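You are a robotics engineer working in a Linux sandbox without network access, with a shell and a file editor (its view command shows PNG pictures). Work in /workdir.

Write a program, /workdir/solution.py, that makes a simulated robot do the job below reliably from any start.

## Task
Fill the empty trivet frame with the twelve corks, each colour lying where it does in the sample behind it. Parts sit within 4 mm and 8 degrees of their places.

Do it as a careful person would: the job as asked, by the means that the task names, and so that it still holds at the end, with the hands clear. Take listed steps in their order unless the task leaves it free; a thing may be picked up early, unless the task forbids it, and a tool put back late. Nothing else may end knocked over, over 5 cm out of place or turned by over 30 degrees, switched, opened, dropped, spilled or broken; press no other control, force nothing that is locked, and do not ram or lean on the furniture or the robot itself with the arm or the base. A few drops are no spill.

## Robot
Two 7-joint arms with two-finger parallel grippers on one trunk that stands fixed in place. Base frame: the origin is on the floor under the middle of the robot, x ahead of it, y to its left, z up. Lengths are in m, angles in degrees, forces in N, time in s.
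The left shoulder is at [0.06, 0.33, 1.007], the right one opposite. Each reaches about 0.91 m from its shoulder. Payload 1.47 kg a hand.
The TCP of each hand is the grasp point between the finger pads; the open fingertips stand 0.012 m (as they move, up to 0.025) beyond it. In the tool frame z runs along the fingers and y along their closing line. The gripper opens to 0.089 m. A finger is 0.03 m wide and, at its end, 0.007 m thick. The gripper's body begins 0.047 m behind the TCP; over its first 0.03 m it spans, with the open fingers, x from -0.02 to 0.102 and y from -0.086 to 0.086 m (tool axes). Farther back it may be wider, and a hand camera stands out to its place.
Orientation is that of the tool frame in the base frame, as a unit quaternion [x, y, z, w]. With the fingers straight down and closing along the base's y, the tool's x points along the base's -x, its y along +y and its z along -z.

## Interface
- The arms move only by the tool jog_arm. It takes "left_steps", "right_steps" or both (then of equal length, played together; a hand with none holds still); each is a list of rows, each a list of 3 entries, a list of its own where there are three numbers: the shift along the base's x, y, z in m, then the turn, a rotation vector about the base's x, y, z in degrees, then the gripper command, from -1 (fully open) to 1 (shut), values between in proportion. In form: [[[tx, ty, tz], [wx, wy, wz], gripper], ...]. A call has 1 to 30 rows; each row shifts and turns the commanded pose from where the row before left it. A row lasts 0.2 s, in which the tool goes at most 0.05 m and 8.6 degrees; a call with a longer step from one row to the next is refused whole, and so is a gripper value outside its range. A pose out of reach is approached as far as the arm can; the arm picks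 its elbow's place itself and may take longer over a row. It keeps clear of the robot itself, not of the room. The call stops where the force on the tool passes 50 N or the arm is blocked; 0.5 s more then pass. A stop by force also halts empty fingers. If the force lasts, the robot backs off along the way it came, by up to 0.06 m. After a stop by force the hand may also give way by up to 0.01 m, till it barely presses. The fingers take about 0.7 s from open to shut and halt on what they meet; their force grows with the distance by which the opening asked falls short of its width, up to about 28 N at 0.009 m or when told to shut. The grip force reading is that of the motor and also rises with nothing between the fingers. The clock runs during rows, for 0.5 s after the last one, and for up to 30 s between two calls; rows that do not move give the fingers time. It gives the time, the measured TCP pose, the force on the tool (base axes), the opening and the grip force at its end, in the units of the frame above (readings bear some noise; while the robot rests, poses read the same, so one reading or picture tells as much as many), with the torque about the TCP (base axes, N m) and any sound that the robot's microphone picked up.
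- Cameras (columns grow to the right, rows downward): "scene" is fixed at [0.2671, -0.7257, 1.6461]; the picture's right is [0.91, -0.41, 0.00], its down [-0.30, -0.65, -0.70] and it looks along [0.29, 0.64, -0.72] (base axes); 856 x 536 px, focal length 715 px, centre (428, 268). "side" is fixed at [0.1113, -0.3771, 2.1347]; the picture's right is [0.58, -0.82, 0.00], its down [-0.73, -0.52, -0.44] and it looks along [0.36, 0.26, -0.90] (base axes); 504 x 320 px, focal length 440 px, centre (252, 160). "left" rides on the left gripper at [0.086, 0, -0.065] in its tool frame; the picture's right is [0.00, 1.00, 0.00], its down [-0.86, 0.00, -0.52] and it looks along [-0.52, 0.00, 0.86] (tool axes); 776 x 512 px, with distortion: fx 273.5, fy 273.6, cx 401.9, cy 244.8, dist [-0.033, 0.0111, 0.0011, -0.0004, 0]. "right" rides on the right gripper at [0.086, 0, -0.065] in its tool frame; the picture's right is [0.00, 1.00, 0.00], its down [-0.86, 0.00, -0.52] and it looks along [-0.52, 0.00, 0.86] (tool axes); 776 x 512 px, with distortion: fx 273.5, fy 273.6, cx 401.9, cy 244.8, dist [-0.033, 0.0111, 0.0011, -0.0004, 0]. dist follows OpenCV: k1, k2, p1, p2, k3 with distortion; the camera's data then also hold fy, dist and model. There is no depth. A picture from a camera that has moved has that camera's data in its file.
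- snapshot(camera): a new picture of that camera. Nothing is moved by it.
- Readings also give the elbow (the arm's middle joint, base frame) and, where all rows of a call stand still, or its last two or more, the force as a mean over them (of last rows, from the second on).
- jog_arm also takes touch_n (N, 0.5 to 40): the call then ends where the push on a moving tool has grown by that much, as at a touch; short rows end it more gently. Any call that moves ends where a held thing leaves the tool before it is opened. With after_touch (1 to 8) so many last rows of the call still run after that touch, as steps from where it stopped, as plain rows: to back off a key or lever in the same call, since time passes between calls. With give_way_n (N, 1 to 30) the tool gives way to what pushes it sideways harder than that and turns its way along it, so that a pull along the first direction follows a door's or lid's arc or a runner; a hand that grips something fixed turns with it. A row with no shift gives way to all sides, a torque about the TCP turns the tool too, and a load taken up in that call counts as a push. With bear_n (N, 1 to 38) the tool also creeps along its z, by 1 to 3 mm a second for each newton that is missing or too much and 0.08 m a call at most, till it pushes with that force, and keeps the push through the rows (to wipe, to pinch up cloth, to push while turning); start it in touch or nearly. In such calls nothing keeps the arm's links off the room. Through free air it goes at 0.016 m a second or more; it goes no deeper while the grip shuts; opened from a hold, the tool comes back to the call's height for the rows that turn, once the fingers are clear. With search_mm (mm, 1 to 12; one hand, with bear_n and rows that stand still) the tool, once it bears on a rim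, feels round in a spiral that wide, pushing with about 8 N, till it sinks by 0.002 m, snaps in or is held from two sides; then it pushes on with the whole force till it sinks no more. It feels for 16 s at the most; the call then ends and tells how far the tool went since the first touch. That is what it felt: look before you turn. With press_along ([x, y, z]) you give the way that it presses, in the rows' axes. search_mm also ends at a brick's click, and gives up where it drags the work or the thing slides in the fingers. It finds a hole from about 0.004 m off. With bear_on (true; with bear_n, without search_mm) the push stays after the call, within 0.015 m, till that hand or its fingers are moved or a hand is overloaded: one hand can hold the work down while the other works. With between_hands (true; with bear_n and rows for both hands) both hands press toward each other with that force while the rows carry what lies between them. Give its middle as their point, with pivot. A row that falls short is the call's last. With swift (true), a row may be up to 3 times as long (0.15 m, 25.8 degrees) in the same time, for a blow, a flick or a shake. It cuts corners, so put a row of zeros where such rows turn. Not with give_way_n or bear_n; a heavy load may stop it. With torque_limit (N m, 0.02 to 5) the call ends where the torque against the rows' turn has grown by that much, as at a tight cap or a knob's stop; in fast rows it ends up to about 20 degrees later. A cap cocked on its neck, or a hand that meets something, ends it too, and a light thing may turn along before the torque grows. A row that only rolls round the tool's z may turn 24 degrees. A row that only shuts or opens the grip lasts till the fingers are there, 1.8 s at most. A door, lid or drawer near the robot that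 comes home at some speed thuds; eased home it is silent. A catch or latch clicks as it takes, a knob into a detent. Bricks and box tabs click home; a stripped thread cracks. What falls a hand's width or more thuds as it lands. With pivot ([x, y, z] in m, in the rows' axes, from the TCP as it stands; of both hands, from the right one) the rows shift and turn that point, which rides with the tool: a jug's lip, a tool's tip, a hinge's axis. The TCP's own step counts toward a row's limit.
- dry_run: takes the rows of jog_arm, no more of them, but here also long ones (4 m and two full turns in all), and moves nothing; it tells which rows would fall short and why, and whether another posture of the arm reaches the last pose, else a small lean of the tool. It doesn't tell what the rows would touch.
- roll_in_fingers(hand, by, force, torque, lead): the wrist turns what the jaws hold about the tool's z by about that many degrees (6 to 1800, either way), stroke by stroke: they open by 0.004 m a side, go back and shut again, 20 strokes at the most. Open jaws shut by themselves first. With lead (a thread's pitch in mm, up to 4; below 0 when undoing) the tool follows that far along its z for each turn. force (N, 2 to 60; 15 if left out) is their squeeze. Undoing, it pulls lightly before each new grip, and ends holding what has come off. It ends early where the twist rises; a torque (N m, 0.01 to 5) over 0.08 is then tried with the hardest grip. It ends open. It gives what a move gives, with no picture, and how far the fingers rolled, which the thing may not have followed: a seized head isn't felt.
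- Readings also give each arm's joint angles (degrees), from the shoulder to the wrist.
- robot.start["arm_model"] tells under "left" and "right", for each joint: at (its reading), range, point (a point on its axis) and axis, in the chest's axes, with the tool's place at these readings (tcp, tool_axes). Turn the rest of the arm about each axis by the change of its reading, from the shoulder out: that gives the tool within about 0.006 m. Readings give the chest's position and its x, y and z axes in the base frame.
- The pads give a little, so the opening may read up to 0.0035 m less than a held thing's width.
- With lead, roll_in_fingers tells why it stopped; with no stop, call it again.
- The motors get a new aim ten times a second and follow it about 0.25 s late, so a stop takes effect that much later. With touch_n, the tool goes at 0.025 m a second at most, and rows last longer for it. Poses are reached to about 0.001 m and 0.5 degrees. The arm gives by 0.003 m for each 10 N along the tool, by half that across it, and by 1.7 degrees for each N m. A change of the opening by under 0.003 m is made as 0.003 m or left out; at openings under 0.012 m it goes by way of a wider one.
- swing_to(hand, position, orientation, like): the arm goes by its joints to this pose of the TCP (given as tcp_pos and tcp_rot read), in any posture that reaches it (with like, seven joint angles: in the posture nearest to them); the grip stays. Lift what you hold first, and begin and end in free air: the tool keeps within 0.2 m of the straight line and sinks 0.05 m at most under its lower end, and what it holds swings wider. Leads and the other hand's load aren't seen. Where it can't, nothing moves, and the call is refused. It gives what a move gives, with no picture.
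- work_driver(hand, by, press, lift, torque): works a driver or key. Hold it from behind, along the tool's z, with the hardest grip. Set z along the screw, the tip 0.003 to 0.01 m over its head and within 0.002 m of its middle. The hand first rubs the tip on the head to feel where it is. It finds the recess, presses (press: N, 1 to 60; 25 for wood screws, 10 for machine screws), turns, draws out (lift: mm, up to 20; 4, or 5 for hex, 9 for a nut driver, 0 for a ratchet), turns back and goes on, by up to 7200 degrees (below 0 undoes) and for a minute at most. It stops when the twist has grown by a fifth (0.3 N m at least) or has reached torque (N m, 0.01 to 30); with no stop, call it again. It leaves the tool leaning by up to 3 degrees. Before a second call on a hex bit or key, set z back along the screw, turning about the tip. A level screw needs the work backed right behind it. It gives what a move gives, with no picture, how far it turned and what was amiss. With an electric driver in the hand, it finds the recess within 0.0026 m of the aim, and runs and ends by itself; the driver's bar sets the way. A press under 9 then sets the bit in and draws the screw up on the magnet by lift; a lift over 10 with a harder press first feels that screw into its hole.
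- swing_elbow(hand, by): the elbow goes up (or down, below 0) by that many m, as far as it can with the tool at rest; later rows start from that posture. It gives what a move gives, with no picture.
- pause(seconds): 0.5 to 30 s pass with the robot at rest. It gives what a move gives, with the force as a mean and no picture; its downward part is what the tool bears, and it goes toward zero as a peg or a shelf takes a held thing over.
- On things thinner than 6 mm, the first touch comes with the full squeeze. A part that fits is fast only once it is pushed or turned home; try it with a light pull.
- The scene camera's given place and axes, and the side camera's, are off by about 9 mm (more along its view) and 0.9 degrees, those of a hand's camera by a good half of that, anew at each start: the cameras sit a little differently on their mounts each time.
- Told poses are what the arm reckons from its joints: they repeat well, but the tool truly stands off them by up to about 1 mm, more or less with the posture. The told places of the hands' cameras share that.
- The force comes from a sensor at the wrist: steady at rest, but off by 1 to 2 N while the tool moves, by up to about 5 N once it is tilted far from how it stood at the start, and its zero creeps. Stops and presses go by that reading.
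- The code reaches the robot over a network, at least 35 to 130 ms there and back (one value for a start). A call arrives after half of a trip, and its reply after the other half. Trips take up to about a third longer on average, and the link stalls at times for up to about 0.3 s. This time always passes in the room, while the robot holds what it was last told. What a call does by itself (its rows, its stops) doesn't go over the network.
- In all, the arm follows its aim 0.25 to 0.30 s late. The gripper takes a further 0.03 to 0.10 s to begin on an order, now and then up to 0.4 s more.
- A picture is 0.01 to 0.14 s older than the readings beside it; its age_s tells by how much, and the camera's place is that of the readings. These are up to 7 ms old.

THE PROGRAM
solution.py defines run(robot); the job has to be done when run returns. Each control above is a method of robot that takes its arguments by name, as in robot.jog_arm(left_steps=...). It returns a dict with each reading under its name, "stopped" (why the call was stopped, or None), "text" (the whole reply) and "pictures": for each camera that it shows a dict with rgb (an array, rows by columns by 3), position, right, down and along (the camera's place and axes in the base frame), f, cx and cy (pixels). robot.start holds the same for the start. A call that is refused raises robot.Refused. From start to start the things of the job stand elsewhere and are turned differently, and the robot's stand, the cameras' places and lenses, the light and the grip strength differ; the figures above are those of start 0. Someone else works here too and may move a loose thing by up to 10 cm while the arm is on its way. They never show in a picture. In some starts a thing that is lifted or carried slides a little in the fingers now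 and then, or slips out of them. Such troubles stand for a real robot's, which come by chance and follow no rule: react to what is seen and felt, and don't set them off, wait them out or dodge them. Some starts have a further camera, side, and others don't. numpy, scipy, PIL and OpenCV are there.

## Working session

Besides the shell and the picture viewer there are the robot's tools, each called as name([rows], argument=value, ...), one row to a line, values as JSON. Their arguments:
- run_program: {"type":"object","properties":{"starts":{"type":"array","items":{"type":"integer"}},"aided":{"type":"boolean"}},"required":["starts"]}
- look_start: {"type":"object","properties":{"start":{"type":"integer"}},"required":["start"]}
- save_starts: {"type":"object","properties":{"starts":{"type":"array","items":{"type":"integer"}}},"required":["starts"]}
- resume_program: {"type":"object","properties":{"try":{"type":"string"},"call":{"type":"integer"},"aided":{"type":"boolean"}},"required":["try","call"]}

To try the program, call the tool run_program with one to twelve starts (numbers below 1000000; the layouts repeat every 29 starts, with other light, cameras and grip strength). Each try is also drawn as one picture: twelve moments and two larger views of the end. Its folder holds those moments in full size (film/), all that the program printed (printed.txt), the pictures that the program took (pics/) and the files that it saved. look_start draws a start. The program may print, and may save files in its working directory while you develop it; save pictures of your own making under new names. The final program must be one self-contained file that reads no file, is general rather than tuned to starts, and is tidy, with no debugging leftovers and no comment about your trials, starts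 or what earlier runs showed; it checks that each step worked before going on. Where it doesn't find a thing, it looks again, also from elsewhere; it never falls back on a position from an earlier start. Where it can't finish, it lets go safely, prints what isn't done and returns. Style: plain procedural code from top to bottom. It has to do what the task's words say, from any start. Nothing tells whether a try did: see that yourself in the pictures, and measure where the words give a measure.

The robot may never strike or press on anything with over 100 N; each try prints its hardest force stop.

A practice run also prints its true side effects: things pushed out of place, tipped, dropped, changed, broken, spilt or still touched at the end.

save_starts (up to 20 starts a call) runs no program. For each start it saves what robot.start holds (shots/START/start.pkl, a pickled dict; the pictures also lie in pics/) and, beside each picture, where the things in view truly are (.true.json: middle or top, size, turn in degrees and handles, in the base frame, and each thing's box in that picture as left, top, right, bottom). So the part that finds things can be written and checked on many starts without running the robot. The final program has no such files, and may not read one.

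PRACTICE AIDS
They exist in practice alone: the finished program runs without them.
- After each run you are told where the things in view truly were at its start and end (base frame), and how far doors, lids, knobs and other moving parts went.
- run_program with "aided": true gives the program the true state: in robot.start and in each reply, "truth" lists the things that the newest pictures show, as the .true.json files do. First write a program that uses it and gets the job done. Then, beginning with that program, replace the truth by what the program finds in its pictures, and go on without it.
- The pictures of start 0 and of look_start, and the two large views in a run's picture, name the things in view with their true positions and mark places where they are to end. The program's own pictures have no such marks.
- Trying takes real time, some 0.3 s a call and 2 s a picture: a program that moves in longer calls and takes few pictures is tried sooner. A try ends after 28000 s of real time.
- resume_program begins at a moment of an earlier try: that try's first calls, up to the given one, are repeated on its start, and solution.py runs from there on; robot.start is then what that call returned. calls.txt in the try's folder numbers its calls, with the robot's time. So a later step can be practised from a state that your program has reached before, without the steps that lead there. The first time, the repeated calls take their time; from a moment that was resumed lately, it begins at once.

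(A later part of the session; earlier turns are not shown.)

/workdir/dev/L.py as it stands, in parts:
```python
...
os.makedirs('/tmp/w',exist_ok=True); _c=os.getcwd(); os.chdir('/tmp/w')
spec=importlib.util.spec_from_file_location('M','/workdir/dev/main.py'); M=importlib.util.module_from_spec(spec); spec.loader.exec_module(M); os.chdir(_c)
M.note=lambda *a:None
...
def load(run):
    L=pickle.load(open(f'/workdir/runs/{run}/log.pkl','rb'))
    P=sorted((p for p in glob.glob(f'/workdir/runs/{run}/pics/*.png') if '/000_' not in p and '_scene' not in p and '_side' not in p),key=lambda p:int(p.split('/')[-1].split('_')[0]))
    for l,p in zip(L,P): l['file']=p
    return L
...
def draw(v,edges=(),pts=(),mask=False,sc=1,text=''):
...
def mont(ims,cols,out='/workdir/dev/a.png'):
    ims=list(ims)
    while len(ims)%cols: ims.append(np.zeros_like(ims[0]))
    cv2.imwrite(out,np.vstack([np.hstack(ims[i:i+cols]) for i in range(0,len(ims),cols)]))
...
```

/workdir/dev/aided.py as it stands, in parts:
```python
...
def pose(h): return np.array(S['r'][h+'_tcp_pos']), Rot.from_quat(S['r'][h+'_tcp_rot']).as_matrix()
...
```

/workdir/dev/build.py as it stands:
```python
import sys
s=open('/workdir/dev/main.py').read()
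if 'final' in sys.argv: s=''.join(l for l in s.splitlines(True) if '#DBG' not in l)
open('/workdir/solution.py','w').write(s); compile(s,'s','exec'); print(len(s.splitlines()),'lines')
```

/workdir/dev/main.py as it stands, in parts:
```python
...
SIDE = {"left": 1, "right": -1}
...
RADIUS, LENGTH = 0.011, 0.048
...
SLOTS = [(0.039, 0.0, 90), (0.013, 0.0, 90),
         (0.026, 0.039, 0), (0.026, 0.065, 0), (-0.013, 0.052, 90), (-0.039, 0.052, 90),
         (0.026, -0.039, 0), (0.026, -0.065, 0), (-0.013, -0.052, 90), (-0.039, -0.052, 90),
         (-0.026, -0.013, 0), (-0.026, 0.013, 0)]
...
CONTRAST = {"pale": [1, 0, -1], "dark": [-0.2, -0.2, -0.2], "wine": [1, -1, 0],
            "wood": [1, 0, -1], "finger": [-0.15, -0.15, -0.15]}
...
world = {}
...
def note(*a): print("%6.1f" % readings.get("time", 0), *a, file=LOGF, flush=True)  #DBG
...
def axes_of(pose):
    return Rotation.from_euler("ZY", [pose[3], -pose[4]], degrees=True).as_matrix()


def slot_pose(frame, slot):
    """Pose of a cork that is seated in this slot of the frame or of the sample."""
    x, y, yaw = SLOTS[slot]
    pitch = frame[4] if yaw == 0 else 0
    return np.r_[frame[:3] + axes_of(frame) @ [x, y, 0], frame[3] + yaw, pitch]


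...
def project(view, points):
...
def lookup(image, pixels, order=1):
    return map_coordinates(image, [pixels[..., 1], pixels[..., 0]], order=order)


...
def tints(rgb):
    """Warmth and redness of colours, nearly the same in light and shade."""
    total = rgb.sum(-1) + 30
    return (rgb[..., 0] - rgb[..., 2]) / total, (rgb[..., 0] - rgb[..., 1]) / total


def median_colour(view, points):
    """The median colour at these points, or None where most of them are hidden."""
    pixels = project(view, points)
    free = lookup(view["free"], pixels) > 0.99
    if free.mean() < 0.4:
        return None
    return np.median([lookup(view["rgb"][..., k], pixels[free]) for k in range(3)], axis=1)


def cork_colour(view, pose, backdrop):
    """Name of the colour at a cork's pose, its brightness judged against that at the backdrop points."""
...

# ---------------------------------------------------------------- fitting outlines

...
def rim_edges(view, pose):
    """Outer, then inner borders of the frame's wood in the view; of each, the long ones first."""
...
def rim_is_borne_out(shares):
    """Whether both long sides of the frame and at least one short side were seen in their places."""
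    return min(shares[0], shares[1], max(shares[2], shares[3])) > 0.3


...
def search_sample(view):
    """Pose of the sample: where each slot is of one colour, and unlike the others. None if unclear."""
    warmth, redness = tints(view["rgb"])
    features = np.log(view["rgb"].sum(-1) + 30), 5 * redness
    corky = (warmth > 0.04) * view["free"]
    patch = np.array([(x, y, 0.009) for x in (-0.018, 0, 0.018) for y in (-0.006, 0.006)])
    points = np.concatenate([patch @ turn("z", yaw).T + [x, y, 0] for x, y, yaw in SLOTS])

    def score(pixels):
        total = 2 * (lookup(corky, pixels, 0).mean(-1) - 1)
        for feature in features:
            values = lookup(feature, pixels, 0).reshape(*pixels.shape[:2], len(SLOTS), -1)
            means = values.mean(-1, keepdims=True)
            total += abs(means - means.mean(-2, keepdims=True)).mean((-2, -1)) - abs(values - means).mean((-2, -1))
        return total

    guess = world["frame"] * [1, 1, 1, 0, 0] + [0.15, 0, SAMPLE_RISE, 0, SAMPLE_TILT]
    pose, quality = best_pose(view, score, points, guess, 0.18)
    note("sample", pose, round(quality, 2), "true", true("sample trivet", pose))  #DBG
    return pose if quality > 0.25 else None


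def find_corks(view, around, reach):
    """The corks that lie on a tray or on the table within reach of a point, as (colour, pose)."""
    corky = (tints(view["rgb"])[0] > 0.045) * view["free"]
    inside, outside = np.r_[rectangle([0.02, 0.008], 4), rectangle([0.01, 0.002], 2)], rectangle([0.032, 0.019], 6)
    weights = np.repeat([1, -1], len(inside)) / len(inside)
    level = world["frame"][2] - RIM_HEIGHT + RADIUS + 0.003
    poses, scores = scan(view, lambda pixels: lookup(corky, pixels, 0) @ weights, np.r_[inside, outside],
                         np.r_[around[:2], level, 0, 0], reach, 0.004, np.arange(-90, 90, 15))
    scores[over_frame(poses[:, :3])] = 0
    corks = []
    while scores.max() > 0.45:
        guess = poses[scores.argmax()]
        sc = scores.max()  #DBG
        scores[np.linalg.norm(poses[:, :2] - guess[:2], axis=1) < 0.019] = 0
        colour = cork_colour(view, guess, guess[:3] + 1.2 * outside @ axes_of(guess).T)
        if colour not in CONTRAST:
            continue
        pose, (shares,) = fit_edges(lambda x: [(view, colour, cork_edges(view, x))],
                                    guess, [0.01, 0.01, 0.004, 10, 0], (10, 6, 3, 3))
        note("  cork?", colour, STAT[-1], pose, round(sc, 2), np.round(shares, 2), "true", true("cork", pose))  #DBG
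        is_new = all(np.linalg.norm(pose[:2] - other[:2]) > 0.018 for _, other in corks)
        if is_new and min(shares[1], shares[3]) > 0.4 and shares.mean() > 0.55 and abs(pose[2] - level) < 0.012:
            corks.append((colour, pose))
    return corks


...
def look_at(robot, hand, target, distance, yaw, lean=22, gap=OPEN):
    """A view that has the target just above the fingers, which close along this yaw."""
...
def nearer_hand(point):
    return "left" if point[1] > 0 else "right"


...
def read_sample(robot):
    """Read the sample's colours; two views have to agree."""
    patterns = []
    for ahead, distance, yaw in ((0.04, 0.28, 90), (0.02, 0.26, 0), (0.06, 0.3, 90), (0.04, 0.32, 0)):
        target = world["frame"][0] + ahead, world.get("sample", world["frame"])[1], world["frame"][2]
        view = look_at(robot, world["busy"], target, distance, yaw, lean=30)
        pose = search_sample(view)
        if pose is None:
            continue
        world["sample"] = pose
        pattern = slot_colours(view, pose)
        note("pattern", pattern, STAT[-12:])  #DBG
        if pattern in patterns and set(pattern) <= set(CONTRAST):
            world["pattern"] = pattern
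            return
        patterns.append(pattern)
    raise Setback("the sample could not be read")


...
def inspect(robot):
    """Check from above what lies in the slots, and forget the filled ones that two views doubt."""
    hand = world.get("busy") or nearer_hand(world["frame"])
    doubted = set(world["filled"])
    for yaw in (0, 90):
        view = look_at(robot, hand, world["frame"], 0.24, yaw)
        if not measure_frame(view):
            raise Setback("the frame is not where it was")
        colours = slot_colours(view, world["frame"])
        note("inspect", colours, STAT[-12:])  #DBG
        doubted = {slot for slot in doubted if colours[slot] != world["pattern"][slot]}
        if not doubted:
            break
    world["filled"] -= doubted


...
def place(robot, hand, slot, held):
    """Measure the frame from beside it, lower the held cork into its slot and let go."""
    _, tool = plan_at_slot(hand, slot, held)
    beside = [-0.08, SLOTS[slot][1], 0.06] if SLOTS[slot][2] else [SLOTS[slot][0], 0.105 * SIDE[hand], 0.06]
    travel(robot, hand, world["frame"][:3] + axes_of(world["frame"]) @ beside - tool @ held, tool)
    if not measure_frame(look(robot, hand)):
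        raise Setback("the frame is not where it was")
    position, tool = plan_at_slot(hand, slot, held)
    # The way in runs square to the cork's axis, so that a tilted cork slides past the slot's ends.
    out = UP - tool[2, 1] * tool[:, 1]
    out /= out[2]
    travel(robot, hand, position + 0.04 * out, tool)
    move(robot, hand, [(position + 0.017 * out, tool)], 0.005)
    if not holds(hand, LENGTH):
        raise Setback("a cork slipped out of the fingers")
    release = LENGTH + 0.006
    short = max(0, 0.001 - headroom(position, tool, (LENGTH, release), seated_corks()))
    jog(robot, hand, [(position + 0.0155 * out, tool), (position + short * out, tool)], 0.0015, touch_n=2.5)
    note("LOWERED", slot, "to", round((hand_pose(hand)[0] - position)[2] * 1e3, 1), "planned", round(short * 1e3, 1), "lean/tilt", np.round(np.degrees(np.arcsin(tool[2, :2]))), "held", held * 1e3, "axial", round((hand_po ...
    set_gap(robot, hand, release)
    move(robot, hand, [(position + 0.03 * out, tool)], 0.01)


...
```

```bash
cd /workdir; python - <<'E'
s=open('dev/main.py').read()
def rep(a,b):
    global s
    assert s.count(a)==1,(a,s.count(a)); s=s.replace(a,b)
i=s.index('def median_colour'); j=s.index('# ---------------------------------------------------------------- fitting outlines')
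s=s[:i]+'''def cork_colour(view, pose):
    """Name of the colour that the view shows at a cork's pose; None if it is hidden or no cork's."""
    axis, _, top = axes_of(pose).T
    facing = top + (view["eye"] - pose[:3]) / np.linalg.norm(view["eye"] - pose[:3])
    aside = np.cross(axis, facing) / np.linalg.norm(np.cross(axis, facing))
    along, around = np.meshgrid(np.linspace(-0.016, 0.016, 9), np.linspace(-0.5, 0.5, 5))
    out = np.cos(around)[..., None] * np.cross(aside, axis) + np.sin(around)[..., None] * aside
    pixels = project(view, pose[:3] + along[..., None] * axis + RADIUS * out)
    free = lookup(view["free"], pixels) > 0.99
    STAT.append(None)  #DBG
    if free.mean() < 0.4:
        return None
    colour = np.median([lookup(view["rgb"][..., k], pixels[free]) for k in range(3)], axis=1)
    warmth, redness = tints(colour)
    STAT[-1] = "%.2f/%.2f/%.1f" % (warmth, redness / (warmth + 1e-9), np.log(colour.sum() / 330 + 1e-9) - 6 * (redness / (warmth + 1e-9) - 0.58))  #DBG
    if warmth < 0.04:
        return None
    hue = redness / warmth
    if hue > 0.98:
        return "wine"
    # A dark cork is both dimmer and redder than a pale one.
    return "pale" if np.log(colour.sum() / 330) > 6 * (hue - 0.58) else "dark"
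STAT = []  #DBG


def slot_colours(view, frame):
    return [cork_colour(view, slot_pose(frame, slot)) for slot in range(len(SLOTS))]


'''+s[j:]
rep('''        colour = cork_colour(view, guess, guess[:3] + 1.2 * outside @ axes_of(guess).T)
        if colour not in CONTRAST:''','''        colour = cork_colour(view, guess)
        if colour is None:''')
rep('''np.log(view["rgb"].sum(-1) + 30), 5 * redness''','''np.log((view["rgb"].sum(-1) + 30) / 330), 5 * (redness - 0.1)''')
rep('''pattern in patterns and set(pattern) <= set(CONTRAST)''','''pattern in patterns and all(pattern)''')
rep('''    for ahead, distance, yaw in ((0.04, 0.28, 90), (0.02, 0.26, 0), (0.06, 0.3, 90), (0.04, 0.32, 0)):
        target = world["frame"][0] + ahead, world.get("sample", world["frame"])[1], world["frame"][2]
        view = look_at(robot, world["busy"], target, distance, yaw, lean=30)
''','''    hand = world.get("busy") or nearer_hand(world["frame"])
    for ahead, aside, distance in ((0.02, 0, 0.28), (0, 0.04, 0.24), (0.04, 0.08, 0.3), (0.04, -0.06, 0.3)):
        target = world["frame"][0] + ahead, world.get("sample", world["frame"])[1] + aside * SIDE[hand], world["frame"][2]
        view = look_at(robot, hand, target, distance, 0, gap=0.02)
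''')
open('dev/main.py','w').write(s)
E
python dev/build.py
cat > dev/c3.py <<'E'
import sys,time; sys.path.insert(0,'dev')
from L import *
M.note=print
Lg=load('009_start0')
for i in (3,6,7,8,9):
    v=view(Lg[i]); t=time.time(); p=M.search_sample(v); print(time.time()-t)
    if p is not None: print(M.slot_colours(v,p),M.STAT[-12:])
E
python dev/c3.py
```

```text
795 lines
sample [ 0.84  -0.061  0.835  4.    52.   ] 0.5 true [0.854, -0.062, 0.831, 4.0, 0]
0.5555970668792725
['wine', 'wine', 'dark', 'pale', 'pale', 'wine', 'dark', 'pale', 'wine', 'pale', 'dark', 'dark'] ['0.19/1.24/-4.0', '0.19/1.23/-4.0', '0.11/0.72/-1.3', '0.13/0.47/1.1', '0.12/0.45/1.2', '0.19/1.22/-3.9', '0.11/0.71/-1.2', '0.13/0.44/1.3', '0.19/1.24/-4.0', '0.13/0.46/1.1', '0.11/0.70/-1.1', '0.11/0.71/-1.2']
sample [ 0.834 -0.061  0.836  2.    52.   ] 0.42 true [0.854, -0.062, 0.831, 4.0, 0]
0.5367734432220459
['wine', 'wine', 'dark', 'pale', 'pale', 'wine', 'dark', 'pale', 'wine', 'pale', 'dark', 'dark'] ['0.19/1.22/-3.9', '0.19/1.24/-4.0', '0.10/0.71/-1.1', '0.13/0.47/1.1', '0.12/0.46/1.2', '0.17/1.26/-4.2', '0.10/0.71/-1.2', '0.12/0.43/1.4', '0.19/1.23/-3.9', '0.12/0.46/1.2', '0.10/0.71/-1.2', '0.11/0.72/-1.2']
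sample [ 0.834 -0.062  0.836  4.    52.   ] 0.21 true [0.854, -0.062, 0.831, 4.0, 0]
0.5930526256561279
sample [ 0.836 -0.061  0.836  4.    52.   ] 0.54 true [0.854, -0.062, 0.831, 4.0, 0]
0.589306116104126
['wine', 'wine', 'dark', 'pale', 'pale', 'wine', 'dark', 'pale', 'wine', 'pale', 'dark', 'dark'] ['0.18/1.28/-4.2', '0.18/1.29/-4.4', '0.10/0.71/-1.2', '0.13/0.46/1.2', '0.12/0.47/1.0', '0.17/1.28/-4.4', '0.10/0.71/-1.2', '0.12/0.42/1.4', '0.16/1.30/-4.4', '0.12/0.48/1.0', '0.10/0.73/-1.3', '0.10/0.70/-1.1']
sample [ 0.835 -0.063  0.836  4.    52.   ] 0.51 true [0.854, -0.062, 0.831, 4.0, 0]
0.583895206451416
['wine', 'wine', 'dark', 'pale', 'pale', 'wine', 'dark', 'pale', 'wine', 'pale', 'dark', 'dark'] ['0.18/1.29/-4.3', '0.18/1.28/-4.3', '0.10/0.70/-1.1', '0.13/0.47/1.1', '0.12/0.45/1.2', '0.17/1.28/-4.3', '0.10/0.72/-1.2', '0.12/0.43/1.4', '0.18/1.24/-4.1', '0.13/0.49/0.9', '0.10/0.71/-1.2', '0.10/0.72/-1.2']
```

run_program(starts=[0], aided=true)

```text
start 0: the program ran to its end; ended at 226 s after 127 calls; force stops 0; side effects: none; picture: runs/010_start0/film.png
truly, at the start (base frame, m): trivet frame middle [0.697, -0.055, 0.771], turned -88.0 degrees; wine-stained cork middle [0.607, -0.307, 0.776], turned -91.0 degrees; pale cork middle [0.609, 0.252, 0.776], turned -94.0 degrees; dark cork middle [0.691, -0.309, 0.776], turned -91.0 degrees; dark cork middle [0.601, 0.128, 0.776], turned -94.0 degrees; pale cork middle [0.685, 0.123, 0.776], turned -94.0 degrees; wine-stained cork middle [0.692, 0.247, 0.776], turned -94.0 degrees; pale cork middle [0.606, -0.369, 0.776], turned -91.0 degrees; dark cork middle [0.609, -0.245, 0.776], turned -91.0 degrees; wine-stained cork middle [0.605, 0.19, 0.776], turned -94.0 degrees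; wine-stained cork middle [0.689, -0.371, 0.776], turned -91.0 degrees; dark cork middle [0.689, 0.185, 0.776], turned -94.0 degrees; pale cork middle [0.692, -0.247, 0.776], turned -91.0 degrees; cork tray middle [0.647, 0.188, 0.766], turned -94.0 degrees
truly, at the end (base frame, m): trivet frame middle [0.697, -0.055, 0.771], turned -88.0 degrees; wine-stained cork middle [0.609, -0.307, 0.776], turned -92.0 degrees; pale cork middle [0.609, 0.252, 0.776], turned -94.0 degrees; dark cork middle [0.691, -0.309, 0.776], turned -91.0 degrees; dark cork middle [0.601, 0.128, 0.776], turned -94.0 degrees; pale cork middle [0.685, 0.123, 0.776], turned -94.0 degrees; wine-stained cork middle [0.692, 0.247, 0.776], turned -94.0 degrees; pale cork middle [0.606, -0.369, 0.776], turned -91.0 degrees; dark cork middle [0.609, -0.245, 0.776], turned -91.0 degrees; wine-stained cork middle [0.735, -0.053, 0.782], turned 2.0 degrees; wine-stained cork middle [0.691, -0.371, 0.776], turned -91.0 degrees; dark cork middle [0.689, 0.185, 0.776], turned -94.0 degrees; pale cork middle [0.693, -0.247, 0.776], turned -91.0 degrees; cork tray middle [0.649, -0.308, 0.766], turned -91.0 degrees; cork tray middle [0.647, 0.188, 0.766], turned -94.0 degrees
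truly, parts that move: middle table drawer slides from 0 (shut) to 330 (open) mm: 0 at the start, 0 to 0 on the way, 0 at the end
Not done: 11 slots are not filled, because the frame is not where it was.
```

```bash
cd /workdir; cut -c1-210 runs/010_start0/log.txt | sed -n '26,105p'
```

```text
  37.4    jog right [ 0.697 -0.156  0.933] err [-0.8 -0.8  0.2] gap 0.02 F [-0.6, 0.7, 0.6] J [  0  37  13  74  15  66 -86]  
  37.4 look 7
  37.4 sample [ 0.836  -0.0652  0.8359  4.     52.    ] 0.41 true [0.854, -0.062, 0.831, 4.0, 0]
  37.4 pattern ['wine', 'wine', 'dark', 'pale', 'pale', 'wine', 'dark', 'pale', 'wine', 'pale', 'dark', 'dark'] ['0.19/1.24/-4.0', '0.19/1.26/-4.1', '0.11/0.70/-1.1', '0.14/0.49/0.9', '0.13/0.45/1.3', '0.18/1.2
  40.0    jog right [ 0.647 -0.337  0.933] err [0.2 0.1 0.8] gap 0.0888 F [-0.4, 0.9, 0.7] J [ -15   26    8   89   20   69 -105]  
  40.0 look 8
  40.0   cork? wine 0.19/1.24/-4.2 [ 0.6909 -0.3737  0.7684 -1.5562  0.    ] 1.0 [1. 1. 1. 1.] true [0.689, -0.371, 0.776, -1.0, 90]
  40.0   cork? pale 0.13/0.50/0.9 [ 0.6044 -0.3705  0.7706 -1.5009  0.    ] 1.0 [1. 1. 1. 1.] true [0.606, -0.369, 0.776, -1.0, 90]
  40.0   cork? wine 0.19/1.25/-4.0 [ 0.6053 -0.3074  0.7671 -1.5474  0.    ] 1.0 [1. 1. 1. 1.] true [0.607, -0.307, 0.776, -1.0, 90]
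  40.0   cork? dark 0.10/0.70/-1.0 [ 0.6085 -0.2442  0.7732 -1.552   0.    ] 1.0 [1. 1. 1. 1.] true [0.609, -0.245, 0.776, -1.0, 90]
  40.0   cork? dark 0.10/0.69/-1.0 [ 0.6918 -0.3091  0.7721 -1.5287  0.    ] 1.0 [1. 1. 1. 1.] true [0.691, -0.309, 0.776, -1.0, 90]
  40.0   cork? pale 0.12/0.42/1.4 [ 0.6937 -0.2458  0.7711 -1.4602  0.    ] 1.0 [1. 1. 1. 1.] true [0.692, -0.247, 0.776, -1.0, 90]
  40.0   cork? pale 0.15/0.54/0.2 [ 0.8154 -0.1415  0.7756 22.4892  0.    ] 0.75 [0.07 0.5  0.64 0.  ] true [0.692, -0.247, 0.776, -1.0, 90]
  40.0   cork? dark 0.08/0.76/-1.8 [  0.8396  -0.1485   0.7745 -86.5219   0.    ] 0.58 [0.   0.   0.36 0.  ] true [0.692, -0.247, 0.776, -1.0, 90]
  40.0   cork? wine 0.18/1.23/-4.2 [ 0.7007 -0.3728  0.7716 -1.7083  0.    ] 0.54 [0.86 0.07 0.79 0.  ] true [0.689, -0.371, 0.776, -1.0, 90]
  40.0   cork? dark 0.15/0.60/-0.5 [ 0.7377 -0.1385  0.7754  2.5058  0.    ] 0.54 [0.   0.   0.64 0.36] true [0.692, -0.247, 0.776, -1.0, 90]
  40.0   cork? pale 0.12/0.49/0.9 [  0.6188  -0.3536   0.7746 -92.7724   0.    ] 0.5 [0.43 0.   0.   0.93] true [0.606, -0.369, 0.776, -1.0, 90]
  40.0   cork? pale 0.07/0.59/0.1 [  0.6465  -0.1483   0.7749 -87.5314   0.    ] 0.5 [0.   0.   0.43 0.  ] true [0.609, -0.245, 0.776, -1.0, 90]
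  40.0   cork? pale 0.15/0.56/0.1 [ 0.719  -0.1442  0.7749  0.      0.    ] 0.5 [0. 0. 0. 0.] true [0.692, -0.247, 0.776, -1.0, 90]
  40.0   cork? wine 0.17/1.13/-3.2 [  0.6197  -0.2924   0.7749 -91.055    0.    ] 0.46 [0.43 0.   0.   1.  ] true [0.607, -0.307, 0.776, -1.0, 90]
  40.0   cork? pale 0.05/0.51/0.5 [  0.683   -0.1482   0.7749 -90.       0.    ] 0.46 [0. 0. 0. 0.] true [0.692, -0.247, 0.776, -1.0, 90]
  40.0   cork? wine 0.19/1.22/-4.0 [  0.6768  -0.3548   0.7748 -88.9724   0.    ] 0.46 [0.   0.   0.43 0.86] true [0.689, -0.371, 0.776, -1.0, 90]
  40.0   cork? dark 0.06/0.96/-1.9 [ 0.587  -0.3062  0.7747 -1.7867  0.    ] 0.46 [0.64 0.71 0.64 0.14] true [0.607, -0.307, 0.776, -1.0, 90]
  40.0   cork? pale 0.11/0.41/1.6 [ 0.6748 -0.2457  0.773  -0.9307  0.    ] 0.46 [0.64 0.   0.64 0.14] true [0.692, -0.247, 0.776, -1.0, 90]
  40.0   cork? dark 0.10/0.69/-0.8 [ 0.5889 -0.2439  0.7751 -1.6058  0.    ] 0.46 [0.64 0.71 0.64 0.07] true [0.609, -0.245, 0.776, -1.0, 90]
  40.0   cork? dark 0.09/0.70/-0.9 [ 0.6094 -0.2446  0.7756 -1.6883  0.    ] 0.46 [1. 1. 1. 1.] true [0.609, -0.245, 0.776, -1.0, 90]
  40.0   cork? dark 0.10/0.71/-1.1 [ 0.6847 -0.3087  0.7748 -1.5057  0.    ] 0.46 [0.86 0.   0.86 0.21] true [0.691, -0.309, 0.776, -1.0, 90]
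  40.0   cork? dark 0.09/0.71/-1.1 [ 0.7106 -0.3092  0.7758 -1.2083  0.    ] 0.46 [0.64 0.   0.64 0.71] true [0.691, -0.309, 0.776, -1.0, 90]
  40.0   cork? pale 0.10/0.38/1.8 [  0.5922  -0.3524   0.775  -94.9624   0.    ] 0.46 [0.   0.   0.36 0.79] true [0.606, -0.369, 0.776, -1.0, 90]
  42.7    jog right [ 0.567 -0.337  0.96 ] err [0.  0.3 0. ] gap 0.0888 F [-0.1, -0.1, 0.7] J [ -17   10    8  108   22   68 -108]  
  44.2 rest right [-17.4, -20.3, -5.7, 131.7, -2.1, 68.4, -112.0] None
  47.2    jog left [0.647 0.229 0.933] err [-0.3 -0.1 -0.2] gap 0.0888 F [0.4, -0.1, 0.2] J [ -3  25   6  92  22  63 -97]  
  47.2 look 9
  47.2   cork? pale 0.13/0.49/1.0 [ 0.609   0.2528  0.7728 -3.6249  0.    ] 1.0 [1. 1. 1. 1.] true [0.609, 0.252, 0.776, -4.0, 90]
  47.2   cork? dark 0.10/0.72/-1.1 [ 0.6019  0.1277  0.7749 -3.7527  0.    ] 1.0 [0.86 1.   1.   0.93] true [0.601, 0.128, 0.776, -4.0, 90]
  47.2   cork? wine 0.19/1.29/-4.2 [ 0.6044  0.1904  0.7693 -3.6989  0.    ] 1.0 [1. 1. 1. 1.] true [0.605, 0.19, 0.776, -4.0, 90]
  47.2   cork? pale 0.12/0.43/1.5 [ 0.6864  0.1219  0.7719 -3.3764  0.    ] 1.0 [1. 1. 1. 1.] true [0.685, 0.123, 0.776, -4.0, 90]
  47.2   cork? dark 0.10/0.75/-1.3 [ 0.69    0.1849  0.7728 -3.5733  0.    ] 1.0 [1. 1. 1. 1.] true [0.689, 0.185, 0.776, -4.0, 90]
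  47.2   cork? wine 0.19/1.26/-4.2 [ 0.6948  0.2491  0.7687 -3.3925  0.    ] 1.0 [1. 1. 1. 1.] true [0.692, 0.247, 0.776, -4.0, 90]
  47.2   cork? dark 0.20/0.68/-0.6 [ 0.8425  0.275   0.7726 51.5804  0.    ] 0.71 [0.07 0.14 0.07 0.64] true [0.692, 0.247, 0.776, -4.0, 90]
  47.2   cork? pale 0.16/0.56/0.2 [  0.805    0.0096   0.775  -25.9386   0.    ] 0.67 [0.36 0.71 0.   0.  ] true [0.685, 0.123, 0.776, -4.0, 90]
  47.2   cork? dark 0.15/0.64/-0.4 [ 0.8447  0.21    0.7752 -4.4301  0.    ] 0.67 [0.   0.79 0.71 0.  ] true [0.692, 0.247, 0.776, -4.0, 90]
  47.2   cork? dark 0.05/0.65/-0.0 [  0.7084   0.261    0.7697 -83.9937   0.    ] 0.58 [0.36 0.21 0.   0.79] true [0.692, 0.247, 0.776, -4.0, 90]
  47.2   cork? dark 0.18/0.70/-0.7 [  0.8293   0.2261   0.7764 -98.6472   0.    ] 0.58 [0.   0.   1.   0.71] true [0.692, 0.247, 0.776, -4.0, 90]
  47.2   cork? dark 0.19/0.69/-0.6 [  0.852    0.2609   0.7747 -27.3271   0.    ] 0.58 [0.14 0.14 0.   0.07] true [0.692, 0.247, 0.776, -4.0, 90]
  47.2   cork? dark 0.09/0.53/-0.5 [ 0.8317  0.0327  0.773  67.3977  0.    ] 0.58 [0.   0.57 0.   0.  ] true [0.685, 0.123, 0.776, -4.0, 90]
  47.2   cork? dark 0.10/0.70/-1.2 [  0.8238   0.0238   0.7754 -89.2004   0.    ] 0.54 [0.   0.   0.21 0.  ] true [0.685, 0.123, 0.776, -4.0, 90]
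  47.2   cork? wine 0.05/1.11/-2.8 [  0.695    0.3558   0.7749 -75.       0.    ] 0.54 [0. 0. 0. 0.] true [0.692, 0.247, 0.776, -4.0, 90]
  47.2   cork? pale 0.12/0.51/0.8 [  0.6218   0.2358   0.7748 -92.3098   0.    ] 0.5 [0.43 0.93 0.   0.  ] true [0.609, 0.252, 0.776, -4.0, 90]
  47.2   cork? wine 0.09/1.11/-3.0 [  0.6816   0.2632   0.7752 -93.7157   0.    ] 0.5 [0.   0.   0.43 0.93] true [0.692, 0.247, 0.776, -4.0, 90]
  47.2   cork? dark 0.18/0.70/-0.7 [  0.8426   0.2347   0.773  -44.1314   0.    ] 0.5 [0.07 0.14 0.   0.21] true [0.692, 0.247, 0.776, -4.0, 90]
  47.2   cork? pale 0.11/0.40/1.7 [ 0.707   0.1211  0.7754 -4.3856  0.    ] 0.5 [0.57 0.07 0.57 0.  ] true [0.685, 0.123, 0.776, -4.0, 90]
  47.2   cork? pale 0.13/0.53/0.6 [ 0.7517  0.0323  0.772  96.5292  0.    ] 0.5 [0.   0.21 0.57 0.  ] true [0.685, 0.123, 0.776, -4.0, 90]
  47.2   cork? dark 0.11/0.64/-0.6 [  0.7842   0.0412   0.7735 -89.8824   0.    ] 0.46 [0.07 0.   1.   0.21] true [0.685, 0.123, 0.776, -4.0, 90]
  47.2   cork? wine 0.18/1.27/-4.1 [ 0.6218  0.1891  0.7725 -4.0833  0.    ] 0.46 [0.71 0.21 0.71 0.  ] true [0.605, 0.19, 0.776, -4.0, 90]
  47.2   cork? dark 0.10/0.70/-0.9 [ 0.5815  0.129   0.7755 -3.0696  0.    ] 0.46 [0.64 0.79 0.64 0.  ] true [0.601, 0.128, 0.776, -4.0, 90]
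  47.2   cork? dark 0.09/0.70/-0.9 [ 0.6019  0.1277  0.7748 -3.7213  0.    ] 0.46 [0.86 1.   1.   0.93] true [0.601, 0.128, 0.776, -4.0, 90]
  47.2   cork? dark 0.10/0.74/-1.2 [ 0.6792  0.1855  0.7748 -3.3885  0.    ] 0.46 [0.79 0.   0.79 0.29] true [0.689, 0.185, 0.776, -4.0, 90]
  47.2   cork? dark 0.09/0.76/-1.4 [ 0.7086  0.1834  0.7768 -3.9007  0.    ] 0.46 [0.64 0.07 0.64 0.64] true [0.689, 0.185, 0.776, -4.0, 90]
  47.2   cork? dark 0.05/0.64/-0.1 [ 0.6269  0.2636  0.7701 73.4531  0.    ] 0.46 [0.   0.29 0.36 0.29] true [0.609, 0.252, 0.776, -4.0, 90]
  47.2 survey 12 missing {}
  47.2 JOB left 0 ('wine', array([ 0.6044,  0.1904,  0.7693, -3.6989,  0.    ]))
  49.7    jog left [0.604 0.19  0.828] err [-0.9  0.5  0.2] gap 0.0659 F [0.0, -0.2, 0.1] J [ 12  26   2 106  -1  48 -79]  
  49.7 look 10
  49.7   cork? wine 0.18/1.27/-4.6 [ 0.6044  0.1913  0.7742 -3.3657  0.    ] 1.0 [1. 1. 1. 1.] true [0.605, 0.19, 0.776, -4.0, 90]
  49.7   cork? wine 0.18/1.23/-4.3 [   0.6159    0.1731    0.7741 -101.3723    0.    ] 0.46 [0.36 0.43 0.   0.  ] true [0.605, 0.19, 0.776, -4.0, 90]
  50.6    jog left [0.604 0.191 0.826] err [ 0.8  0.1 -0.2] gap 0.0659 F [0.0, 0.1, 0.3] J [ 12  27   2 105  -1  48 -78]  
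  52.4    jog left [0.604 0.191 0.798] err [-0.1  0.4  0.3] gap 0.0659 F [0.2, -0.3, 0.2] J [ 12  30   2 106  -1  44 -78]  
  54.1    gap 0 0.048 27.8 
  55.3    jog left [0.604 0.192 0.843] err [-0.3 -0.4  0.3] gap 0.048 F [0.2, 0.0, 0.2] J [ 12  25   2 105  -1  50 -78]  
  58.7    jog left [ 0.609 -0.058  0.865] err [-0.   0.4 -0.5] gap 0.048 F [-0.2, -0.2, 0.1] J [ 51  37 -16  89  -3  42  43]  
  58.7 look 11
  58.7 frame [ 0.6958 -0.0553  0.782   2.3848  0.    ] [1.   1.   1.   1.   0.89 0.81 0.92 0.94] true [0.697, -0.055, 0.771, 2.0, 0]
  60.4    jog left [ 0.727 -0.054  0.845] err [ 0.2  0.9 -0.7] gap 0.048 F [0.2, -0.3, -0.1] J [ 38  63 -13  46   1  57  36]  
  62.0    jog left [ 0.727 -0.054  0.822] err [ 0.2 -0.4  0.7] gap 0.048 F [0.1, 0.0, 0.3] J [ 38  64 -13  48   1  54  35]  
  64.6    jog left [ 0.727 -0.054  0.809] err [-0.1 -0.1 -0.3] gap 0.048 F [0.2, 0.0, 0.2] J [ 38  65 -13  48   1  53  36]  
  64.6 LOWERED 0 to 3.3 planned 3.6 lean/tilt [18.  0.] held [ 0.3393 -0.     23.7559] axial 0.1
  65.6    gap 0.054 0.054 0.1 
  66.8    jog left [ 0.727 -0.054  0.835] err [-0.1  0.1 -0.1] gap 0.054 F [0.1, 0.1, -0.1] J [ 38  63 -13  47   1  55  36]  
  68.2    jog left [ 0.739 -0.054  0.84 ] err [-0.6 -0.2  0.3] gap 0.0 F [0.0, -0.1, 0.2] J [ 36  68 -12  37   1  60  35]  
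```

```bash
cd /workdir; cut -c1-200 runs/010_start0/log.txt | sed -n '106,400p' | grep -v 'cork?\|jog\|rest\|gap' | head -24
```

```text
  71.5 PROBE 0 -0.8
  72.8 JOB right 1 ('wine', array([ 0.6909, -0.3737,  0.7684, -1.5562,  0.    ]))
  81.3 look 12
  90.2 look 13
  90.2 frame [ 0.6967 -0.0544  0.7826  2.3219  0.    ] [0.   1.   0.75 0.78 0.   0.   0.75 0.81] true [0.697, -0.055, 0.771, 2.0, 0]
  90.2 search_frame [ 0.6978 -0.0563  0.7829 -0.6152  0.    ] 0.65
  90.2 frame [ 0.6967 -0.0544  0.7826  2.3224  0.    ] [0.   1.   0.75 0.78 0.   0.   0.75 0.83] true [0.697, -0.055, 0.771, 2.0, 0]
  90.2 search_frame [ 0.6978 -0.0563  0.7829 -0.6152  0.    ] 0.65
  90.2 SETBACK the frame is not where it was
 106.0 look 14
 106.0 frame [ 0.697  -0.0543  0.7834  2.2323  0.    ] [1.   1.   1.   1.   0.28 0.17 0.03 0.89] true [0.697, -0.055, 0.771, 2.0, 0]
 106.0 inspect ['wine', None, None, None, None, None, None, None, None, None, None, None] ['0.19/1.26/-4.2', '-0.01/-0.18/4.2', '-0.02/-0.12/3.8', '-0.02/-0.10/3.7', '-0.02/-0.03/3.4', '-0.02/-0.08/3.
 108.3 look 15
 115.1 look 16
 115.1 survey 11 missing {}
 115.1 JOB right 1 ('wine', array([ 0.6912, -0.3732,  0.7697, -2.252 ,  0.    ]))
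 122.2 look 17
 131.0 look 18
 131.0 frame [ 0.6966 -0.0541  0.7827  2.3187  0.    ] [0.   1.   0.75 0.78 0.   0.   0.75 0.81] true [0.697, -0.055, 0.771, 2.0, 0]
 131.0 search_frame [ 0.695  -0.0553  0.7829 -1.7677  0.    ] 0.62
 131.0 frame [ 0.6966 -0.0541  0.7827  2.3123  0.    ] [0.   1.   0.75 0.78 0.   0.   0.75 0.81] true [0.697, -0.055, 0.771, 2.0, 0]
 131.0 search_frame [ 0.695  -0.0553  0.7829 -1.7677  0.    ] 0.62
 131.0 SETBACK the frame is not where it was
 146.8 look 19
```

```bash
cd /workdir; python - <<'E'
import sys; sys.path.insert(0,'dev')
from L import *
Lg=load('010_start0'); ims=[]
for i in (11,13,14,10):
    v=view(Lg[i]); ims.append(draw(v,[M.rim_edges(v,M.world['frame'])],mask=True,text=i))
mont(ims,2)
E
```

```text
(no output)
```

View /workdir/dev/a.png

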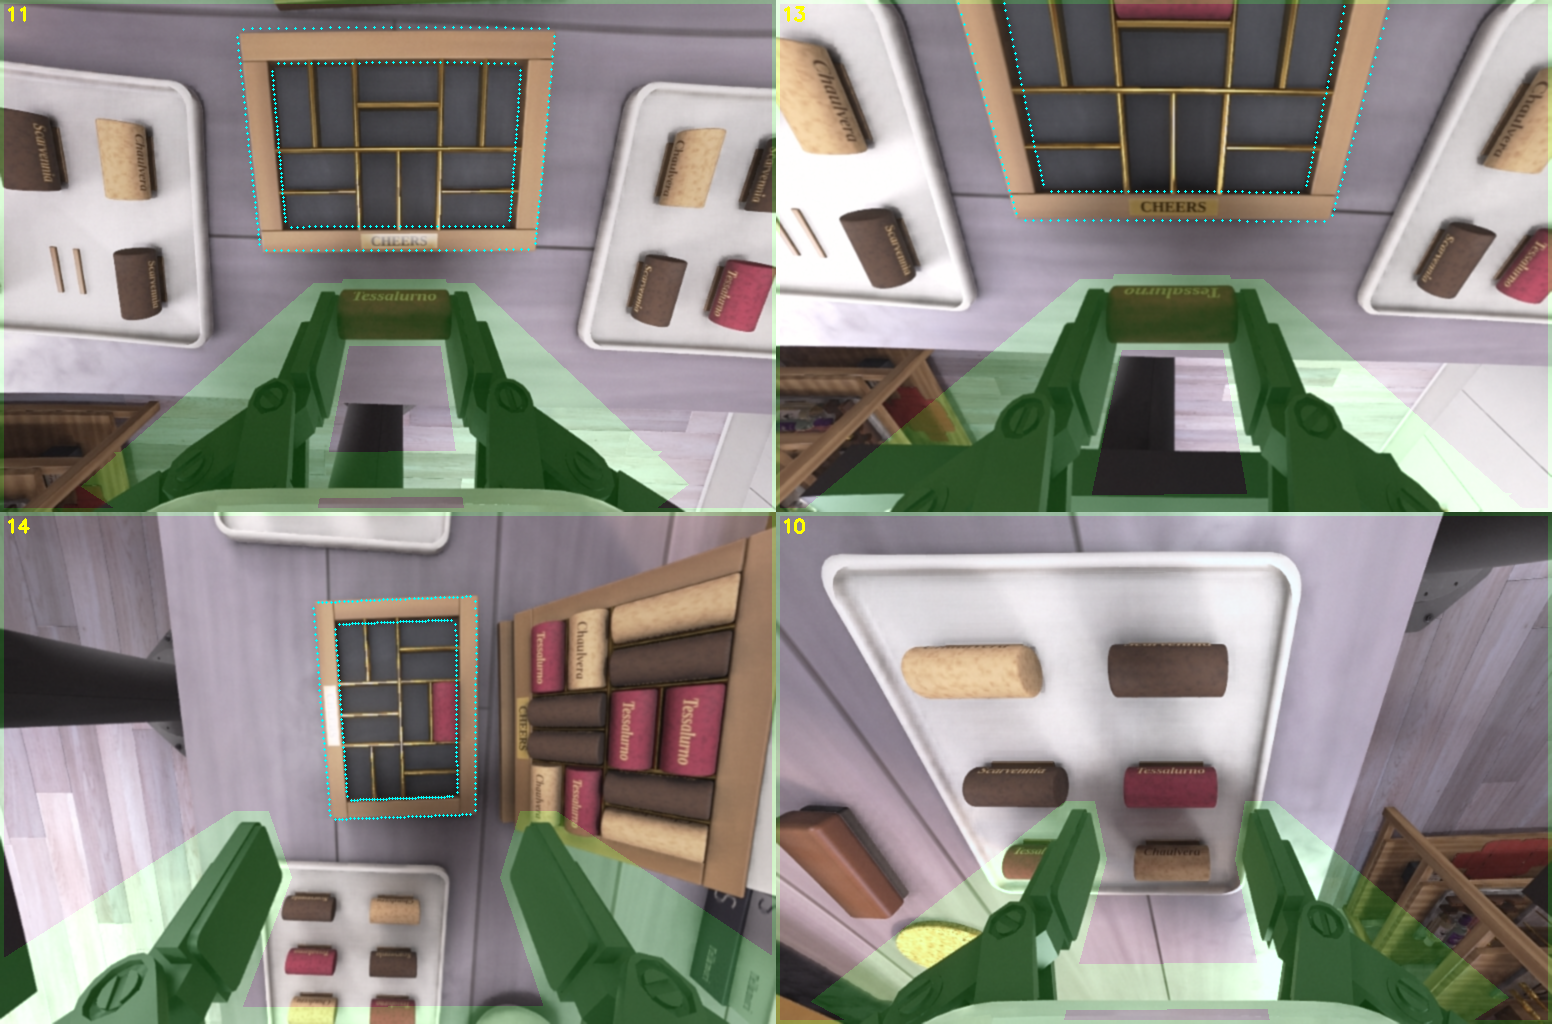

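```bash
cd /workdir; python - <<'E'
s=open('dev/main.py').read()
def rep(a,b):
    global s
    assert s.count(a)==1,(a,s.count(a)); s=s.replace(a,b)
rep('''    """Whether both long sides of the frame and at least one short side were seen in their places."""
    return min(shares[0], shares[1], max(shares[2], shares[3])) > 0.3''','''    """Whether at least three sides of the frame were seen in their places."""
    return (shares[:4] > 0.3).sum() >= 3''')
rep('''[-0.08, SLOTS[slot][1], 0.06] if SLOTS[slot][2] else [SLOTS[slot][0], 0.105 * SIDE[hand], 0.06]''','''[-0.06, SLOTS[slot][1], 0.06] if SLOTS[slot][2] else [SLOTS[slot][0], 0.09 * SIDE[hand], 0.06]''')
rep('''        note("  cork?", colour,''','''        if shares.mean() > 0.55 or sc > 0.8: note("  cork?", colour,''')
open('dev/main.py','w').write(s)
E
python dev/build.py
cat > dev/s.py <<'E'
import sys,re,glob
for r in sorted(sum((glob.glob('/workdir/runs/'+a+'*') for a in sys.argv[1:]),[])):
    T=open(r+'/log.txt').read()
    print(r.split('/')[-1],'t',T.splitlines()[-1].split()[0],'| probes',' '.join('%s:%s'%m for m in re.findall(r'PROBE (\d+) (\S+)',T)))
    print('   low',' '.join('%s:%.0f/%.0f(%s)'%(a,float(b),float(c),','.join(x.strip('.') for x in d.split())) for a,b,c,d in re.findall(r'LOWERED (\d+) to (\S+) planned (\S+) lean/tilt \[(.*?)\]',T)))
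    for l in T.splitlines():
        if re.search('SETBACK|REFUSED|NOTE',l): print('  ',l[:220])
E
```

```text
795 lines
```

run_program(starts=[0], aided=true)

```text
start 0: the program ran to its end; ended at 389 s after 242 calls; force stops 0; side effects: none; picture: runs/011_start0/film.png
truly, at the start (base frame, m): trivet frame middle [0.697, -0.055, 0.771], turned -88.0 degrees; wine-stained cork middle [0.607, -0.307, 0.776], turned -91.0 degrees; pale cork middle [0.609, 0.252, 0.776], turned -94.0 degrees; dark cork middle [0.691, -0.309, 0.776], turned -91.0 degrees; dark cork middle [0.601, 0.128, 0.776], turned -94.0 degrees; pale cork middle [0.685, 0.123, 0.776], turned -94.0 degrees; wine-stained cork middle [0.692, 0.247, 0.776], turned -94.0 degrees; pale cork middle [0.606, -0.369, 0.776], turned -91.0 degrees; dark cork middle [0.609, -0.245, 0.776], turned -91.0 degrees; wine-stained cork middle [0.605, 0.19, 0.776], turned -94.0 degrees; wine-stained cork middle [0.689, -0.371, 0.776], turned -91.0 degrees; dark cork middle [0.689, 0.185, 0.776], turned -94.0 degrees; pale cork middle [0.692, -0.247, 0.776], turned -91.0 degrees; cork tray middle [0.647, 0.188, 0.766], turned -94.0 degrees
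truly, at the end (base frame, m): trivet frame middle [0.697, -0.055, 0.771], turned -88.0 degrees; wine-stained cork middle [0.687, -0.107, 0.782], turned -178.0 degrees; pale cork middle [0.682, -0.003, 0.782], turned 2.0 degrees; dark cork middle [0.724, -0.092, 0.782], turned -88.0 degrees; dark cork middle [0.671, -0.043, 0.782], turned -88.0 degrees; pale cork middle [0.72, 0.011, 0.782], turned -87.0 degrees; wine-stained cork middle [0.656, -0.004, 0.782], turned 2.0 degrees; pale cork middle [0.725, -0.118, 0.782], turned -88.0 degrees; dark cork middle [0.672, -0.068, 0.782], turned -88.0 degrees; wine-stained cork middle [0.735, -0.053, 0.782], turned 3.0 degrees; wine-stained cork middle [0.71, -0.054, 0.782], turned -178.0 degrees; dark cork middle [0.721, -0.015, 0.782], turned -88.0 degrees; pale cork middle [0.661, -0.108, 0.782], turned -178.0 degrees; cork tray middle [0.649, -0.308, 0.766], turned -91.0 degrees
truly, parts that move: middle table drawer slides from 0 (shut) to 330 (open) mm: 0 at the start, 0 to 0 on the way, 0 at the end
All twelve corks are seated as in the sample.
```

```bash
cd /workdir; python dev/s.py 011
```

```text
011_start0 t 389.0 | probes 0:-0.4 1:0.0 2:-0.7 3:-0.6 4:-0.9 5:-1.0 6:-0.2 7:-0.3 8:-0.3 9:-0.3 10:0.1 11:-1.0
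   low 0:3/3(18,0) 1:8/1(4,0) 2:3/3(16,0) 3:7/3(12,0) 4:0/0(0,0) 5:10/0(0,0) 6:0/1(0,0) 7:8/0(0,0) 8:0/0(0,0) 9:-1/0(0,0) 10:9/9(0,0) 11:10/11(2,0)
     32.3 SETBACK the right camera's views of the frame do not agree
```

```bash
cd /workdir; grep -B2 -A1 'LOWERED [1357] ' runs/011_start0/log.txt | cut -c1-170; grep calibrated runs/011_start0/log.txt | cut -c1-330; grep ' frame \[' runs/011_start0/log.txt | cut -c1-110
```

```text
 112.9    jog right [ 0.708 -0.053  0.823] err [0.  0.6 0.1] gap 0.048 F [-0.3, -0.2, 0.3] J [27 55 -7 59  4 63 20]  
 115.0    jog right [ 0.708 -0.053  0.807] err [ 0.1 -0.1  7.8] gap 0.048 F [-0.1, 0.5, 0.4] J [27 55 -7 61  4 60 20] stopped in row 8 (right hand): TOUCH; the commanded 
 115.0 LOWERED 1 to 8.4 planned 0.6 lean/tilt [4. 0.] held [-0.1012  0.     23.711 ] axial 0.1
 116.0    gap 0.054 0.054 0.0 
--
 166.0    jog left [0.72  0.015 0.822] err [ 0.4  0.5 -0.4] gap 0.048 F [0.2, 0.1, 0.2] J [ 16  63  14  47  -2  66 -65]  
 168.6    jog left [0.72  0.015 0.808] err [ 0.4 -0.4  4.1] gap 0.048 F [-0.2, 0.1, 0.3] J [ 16  64  14  47  -1  65 -65] stopped in row 10 (left hand): TOUCH; the command
 168.6 LOWERED 3 to 7.0 planned 2.9 lean/tilt [12.  0.] held [-0.4044  0.     22.9754] axial -0.4
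 169.6    gap 0.054 0.054 0.1 
--
 217.8    jog left [ 0.657 -0.004  0.823] err [-0.5 -0.7 -0.7] gap 0.048 F [0.3, 0.0, 0.1] J [29 53  0 62  0 65 32]  
 219.8    jog left [ 0.657 -0.004  0.806] err [ 0.5 -0.  10.5] gap 0.048 F [0.1, -0.2, 0.2] J [29 53  0 62  0 65 32] stopped in row 7 (left hand): TOUCH; the commanded po
 219.8 LOWERED 5 to 10.5 planned 0.0 lean/tilt [0. 0.] held [-0.5301  0.     23.7007] axial 0.1
 220.8    gap 0.054 0.054 0.0 
--
 271.5    jog right [ 0.726 -0.119  0.823] err [ 1.  -0.7  1.7] gap 0.048 F [0.0, 0.5, 0.3] J [ 13  58   9  53  -8  70 -71]  
 274.1    jog right [ 0.726 -0.119  0.806] err [ 0.7 -0.4  7.6] gap 0.048 F [-0.5, 0.5, 0.4] J [ 13  58   9  54  -8  68 -71] stopped in row 10 (right hand): TOUCH; the co
 274.1 LOWERED 7 to 8.0 planned 0.5 lean/tilt [0. 0.] held [ 0.6548 -0.     23.0349] axial 0.7
 275.0    gap 0.054 0.054 0.1 
  17.8 calibrated left [ 2.7198 -2.1631 -4.6599] [-0.5349 -0.2282  0.1177] [ 0.6962 -0.0545  0.7819  2.5384  0.    ] [array([1., 1., 1., 1.]), array([0.89, 0.81, 0.61, 1.  ]), array([1.  , 0.72, 1.  , 1.  ])] [1.     0.6875 1.    ] true [0.697, -0.055, 0.771, 2.0, 0]
  32.3 calibrated right [ 2.5906 -0.5308  9.9809] [ 0.4122  0.099  -0.0455] [ 0.6966 -0.0539  0.7828  2.078   0.    ] [array([1.  , 1.  , 0.14, 0.14]), array([0.94, 0.78, 1.  , 0.56]), array([1., 1., 1., 1.])] [0.95   0.7625 1.    ] true [0.697, -0.055, 0.771, 2.0, 0]
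  47.2 calibrated right [ 2.6744 -0.5091 10.1527] [ 0.4091  0.1326 -0.0791] [ 0.6965 -0.0541  0.7826  2.012   0.    ] [array([1.  , 1.  , 1.  , 0.78]), array([0.94, 0.78, 1.  , 0.56]), array([1., 1., 1., 1.])] [1.    0.775 1.   ] true [0.697, -0.055, 0.771, 2.0, 0]
  77.9 frame [ 0.696  -0.0552  0.782   2.4865  0.    ] [1.   0.5  1.   1.   0.58 0.   0.81 0.94] true [0.697, 
 109.8 frame [ 0.6966 -0.0537  0.7826  2.0886  0.    ] [0.   1.   0.92 0.92 0.56 0.08 0.89 0.92] true [0.697, 
 139.8 frame [ 0.697  -0.0543  0.7824  2.6311  0.    ] [0.86 0.83 0.97 0.   0.5  0.36 0.25 0.  ] true [0.697, 
 163.2 frame [ 0.697  -0.0551  0.7824  2.5753  0.    ] [0.75 0.78 1.   0.   0.28 0.69 0.   0.  ] true [0.697, 
 188.1 frame [ 0.6974 -0.0548  0.7828  2.5487  0.    ] [0.   1.   0.97 0.97 0.19 0.5  0.03 0.89] true [0.697, 
 214.9 frame [ 0.6974 -0.0544  0.7824  2.5134  0.    ] [0.   1.   1.   1.   0.28 0.39 0.06 0.89] true [0.697, 
 243.3 frame [ 0.6974 -0.0541  0.7826  2.0117  0.    ] [0.61 0.61 0.   1.   0.11 0.17 0.   0.89] true [0.697, 
 268.9 frame [ 0.6976 -0.0541  0.7829  1.9237  0.    ] [0.58 0.58 0.   1.   0.11 0.17 0.   0.86] true [0.697, 
 293.1 frame [ 0.6975 -0.0546  0.7829  2.0329  0.    ] [0.   1.   0.86 0.89 0.   0.03 0.   0.42] true [0.697, 
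 318.9 frame [ 0.6975 -0.0543  0.7831  2.1586  0.    ] [0.   1.   0.89 0.89 0.   0.   0.   0.19] true [0.697, 
 343.3 frame [ 0.6974 -0.0544  0.783   2.0705  0.    ] [0.61 0.61 0.   1.   0.   0.   0.   0.  ] true [0.697, 
 370.8 frame [ 0.6968 -0.0545  0.7825  2.4937  0.    ] [0.69 0.69 1.   0.   0.   0.19 0.   0.  ] true [0.697, 
 385.2 frame [ 0.6966 -0.0546  0.7826  2.6185  0.    ] [1.   1.   1.   1.   0.   0.33 0.   0.  ] true [0.697, 
```

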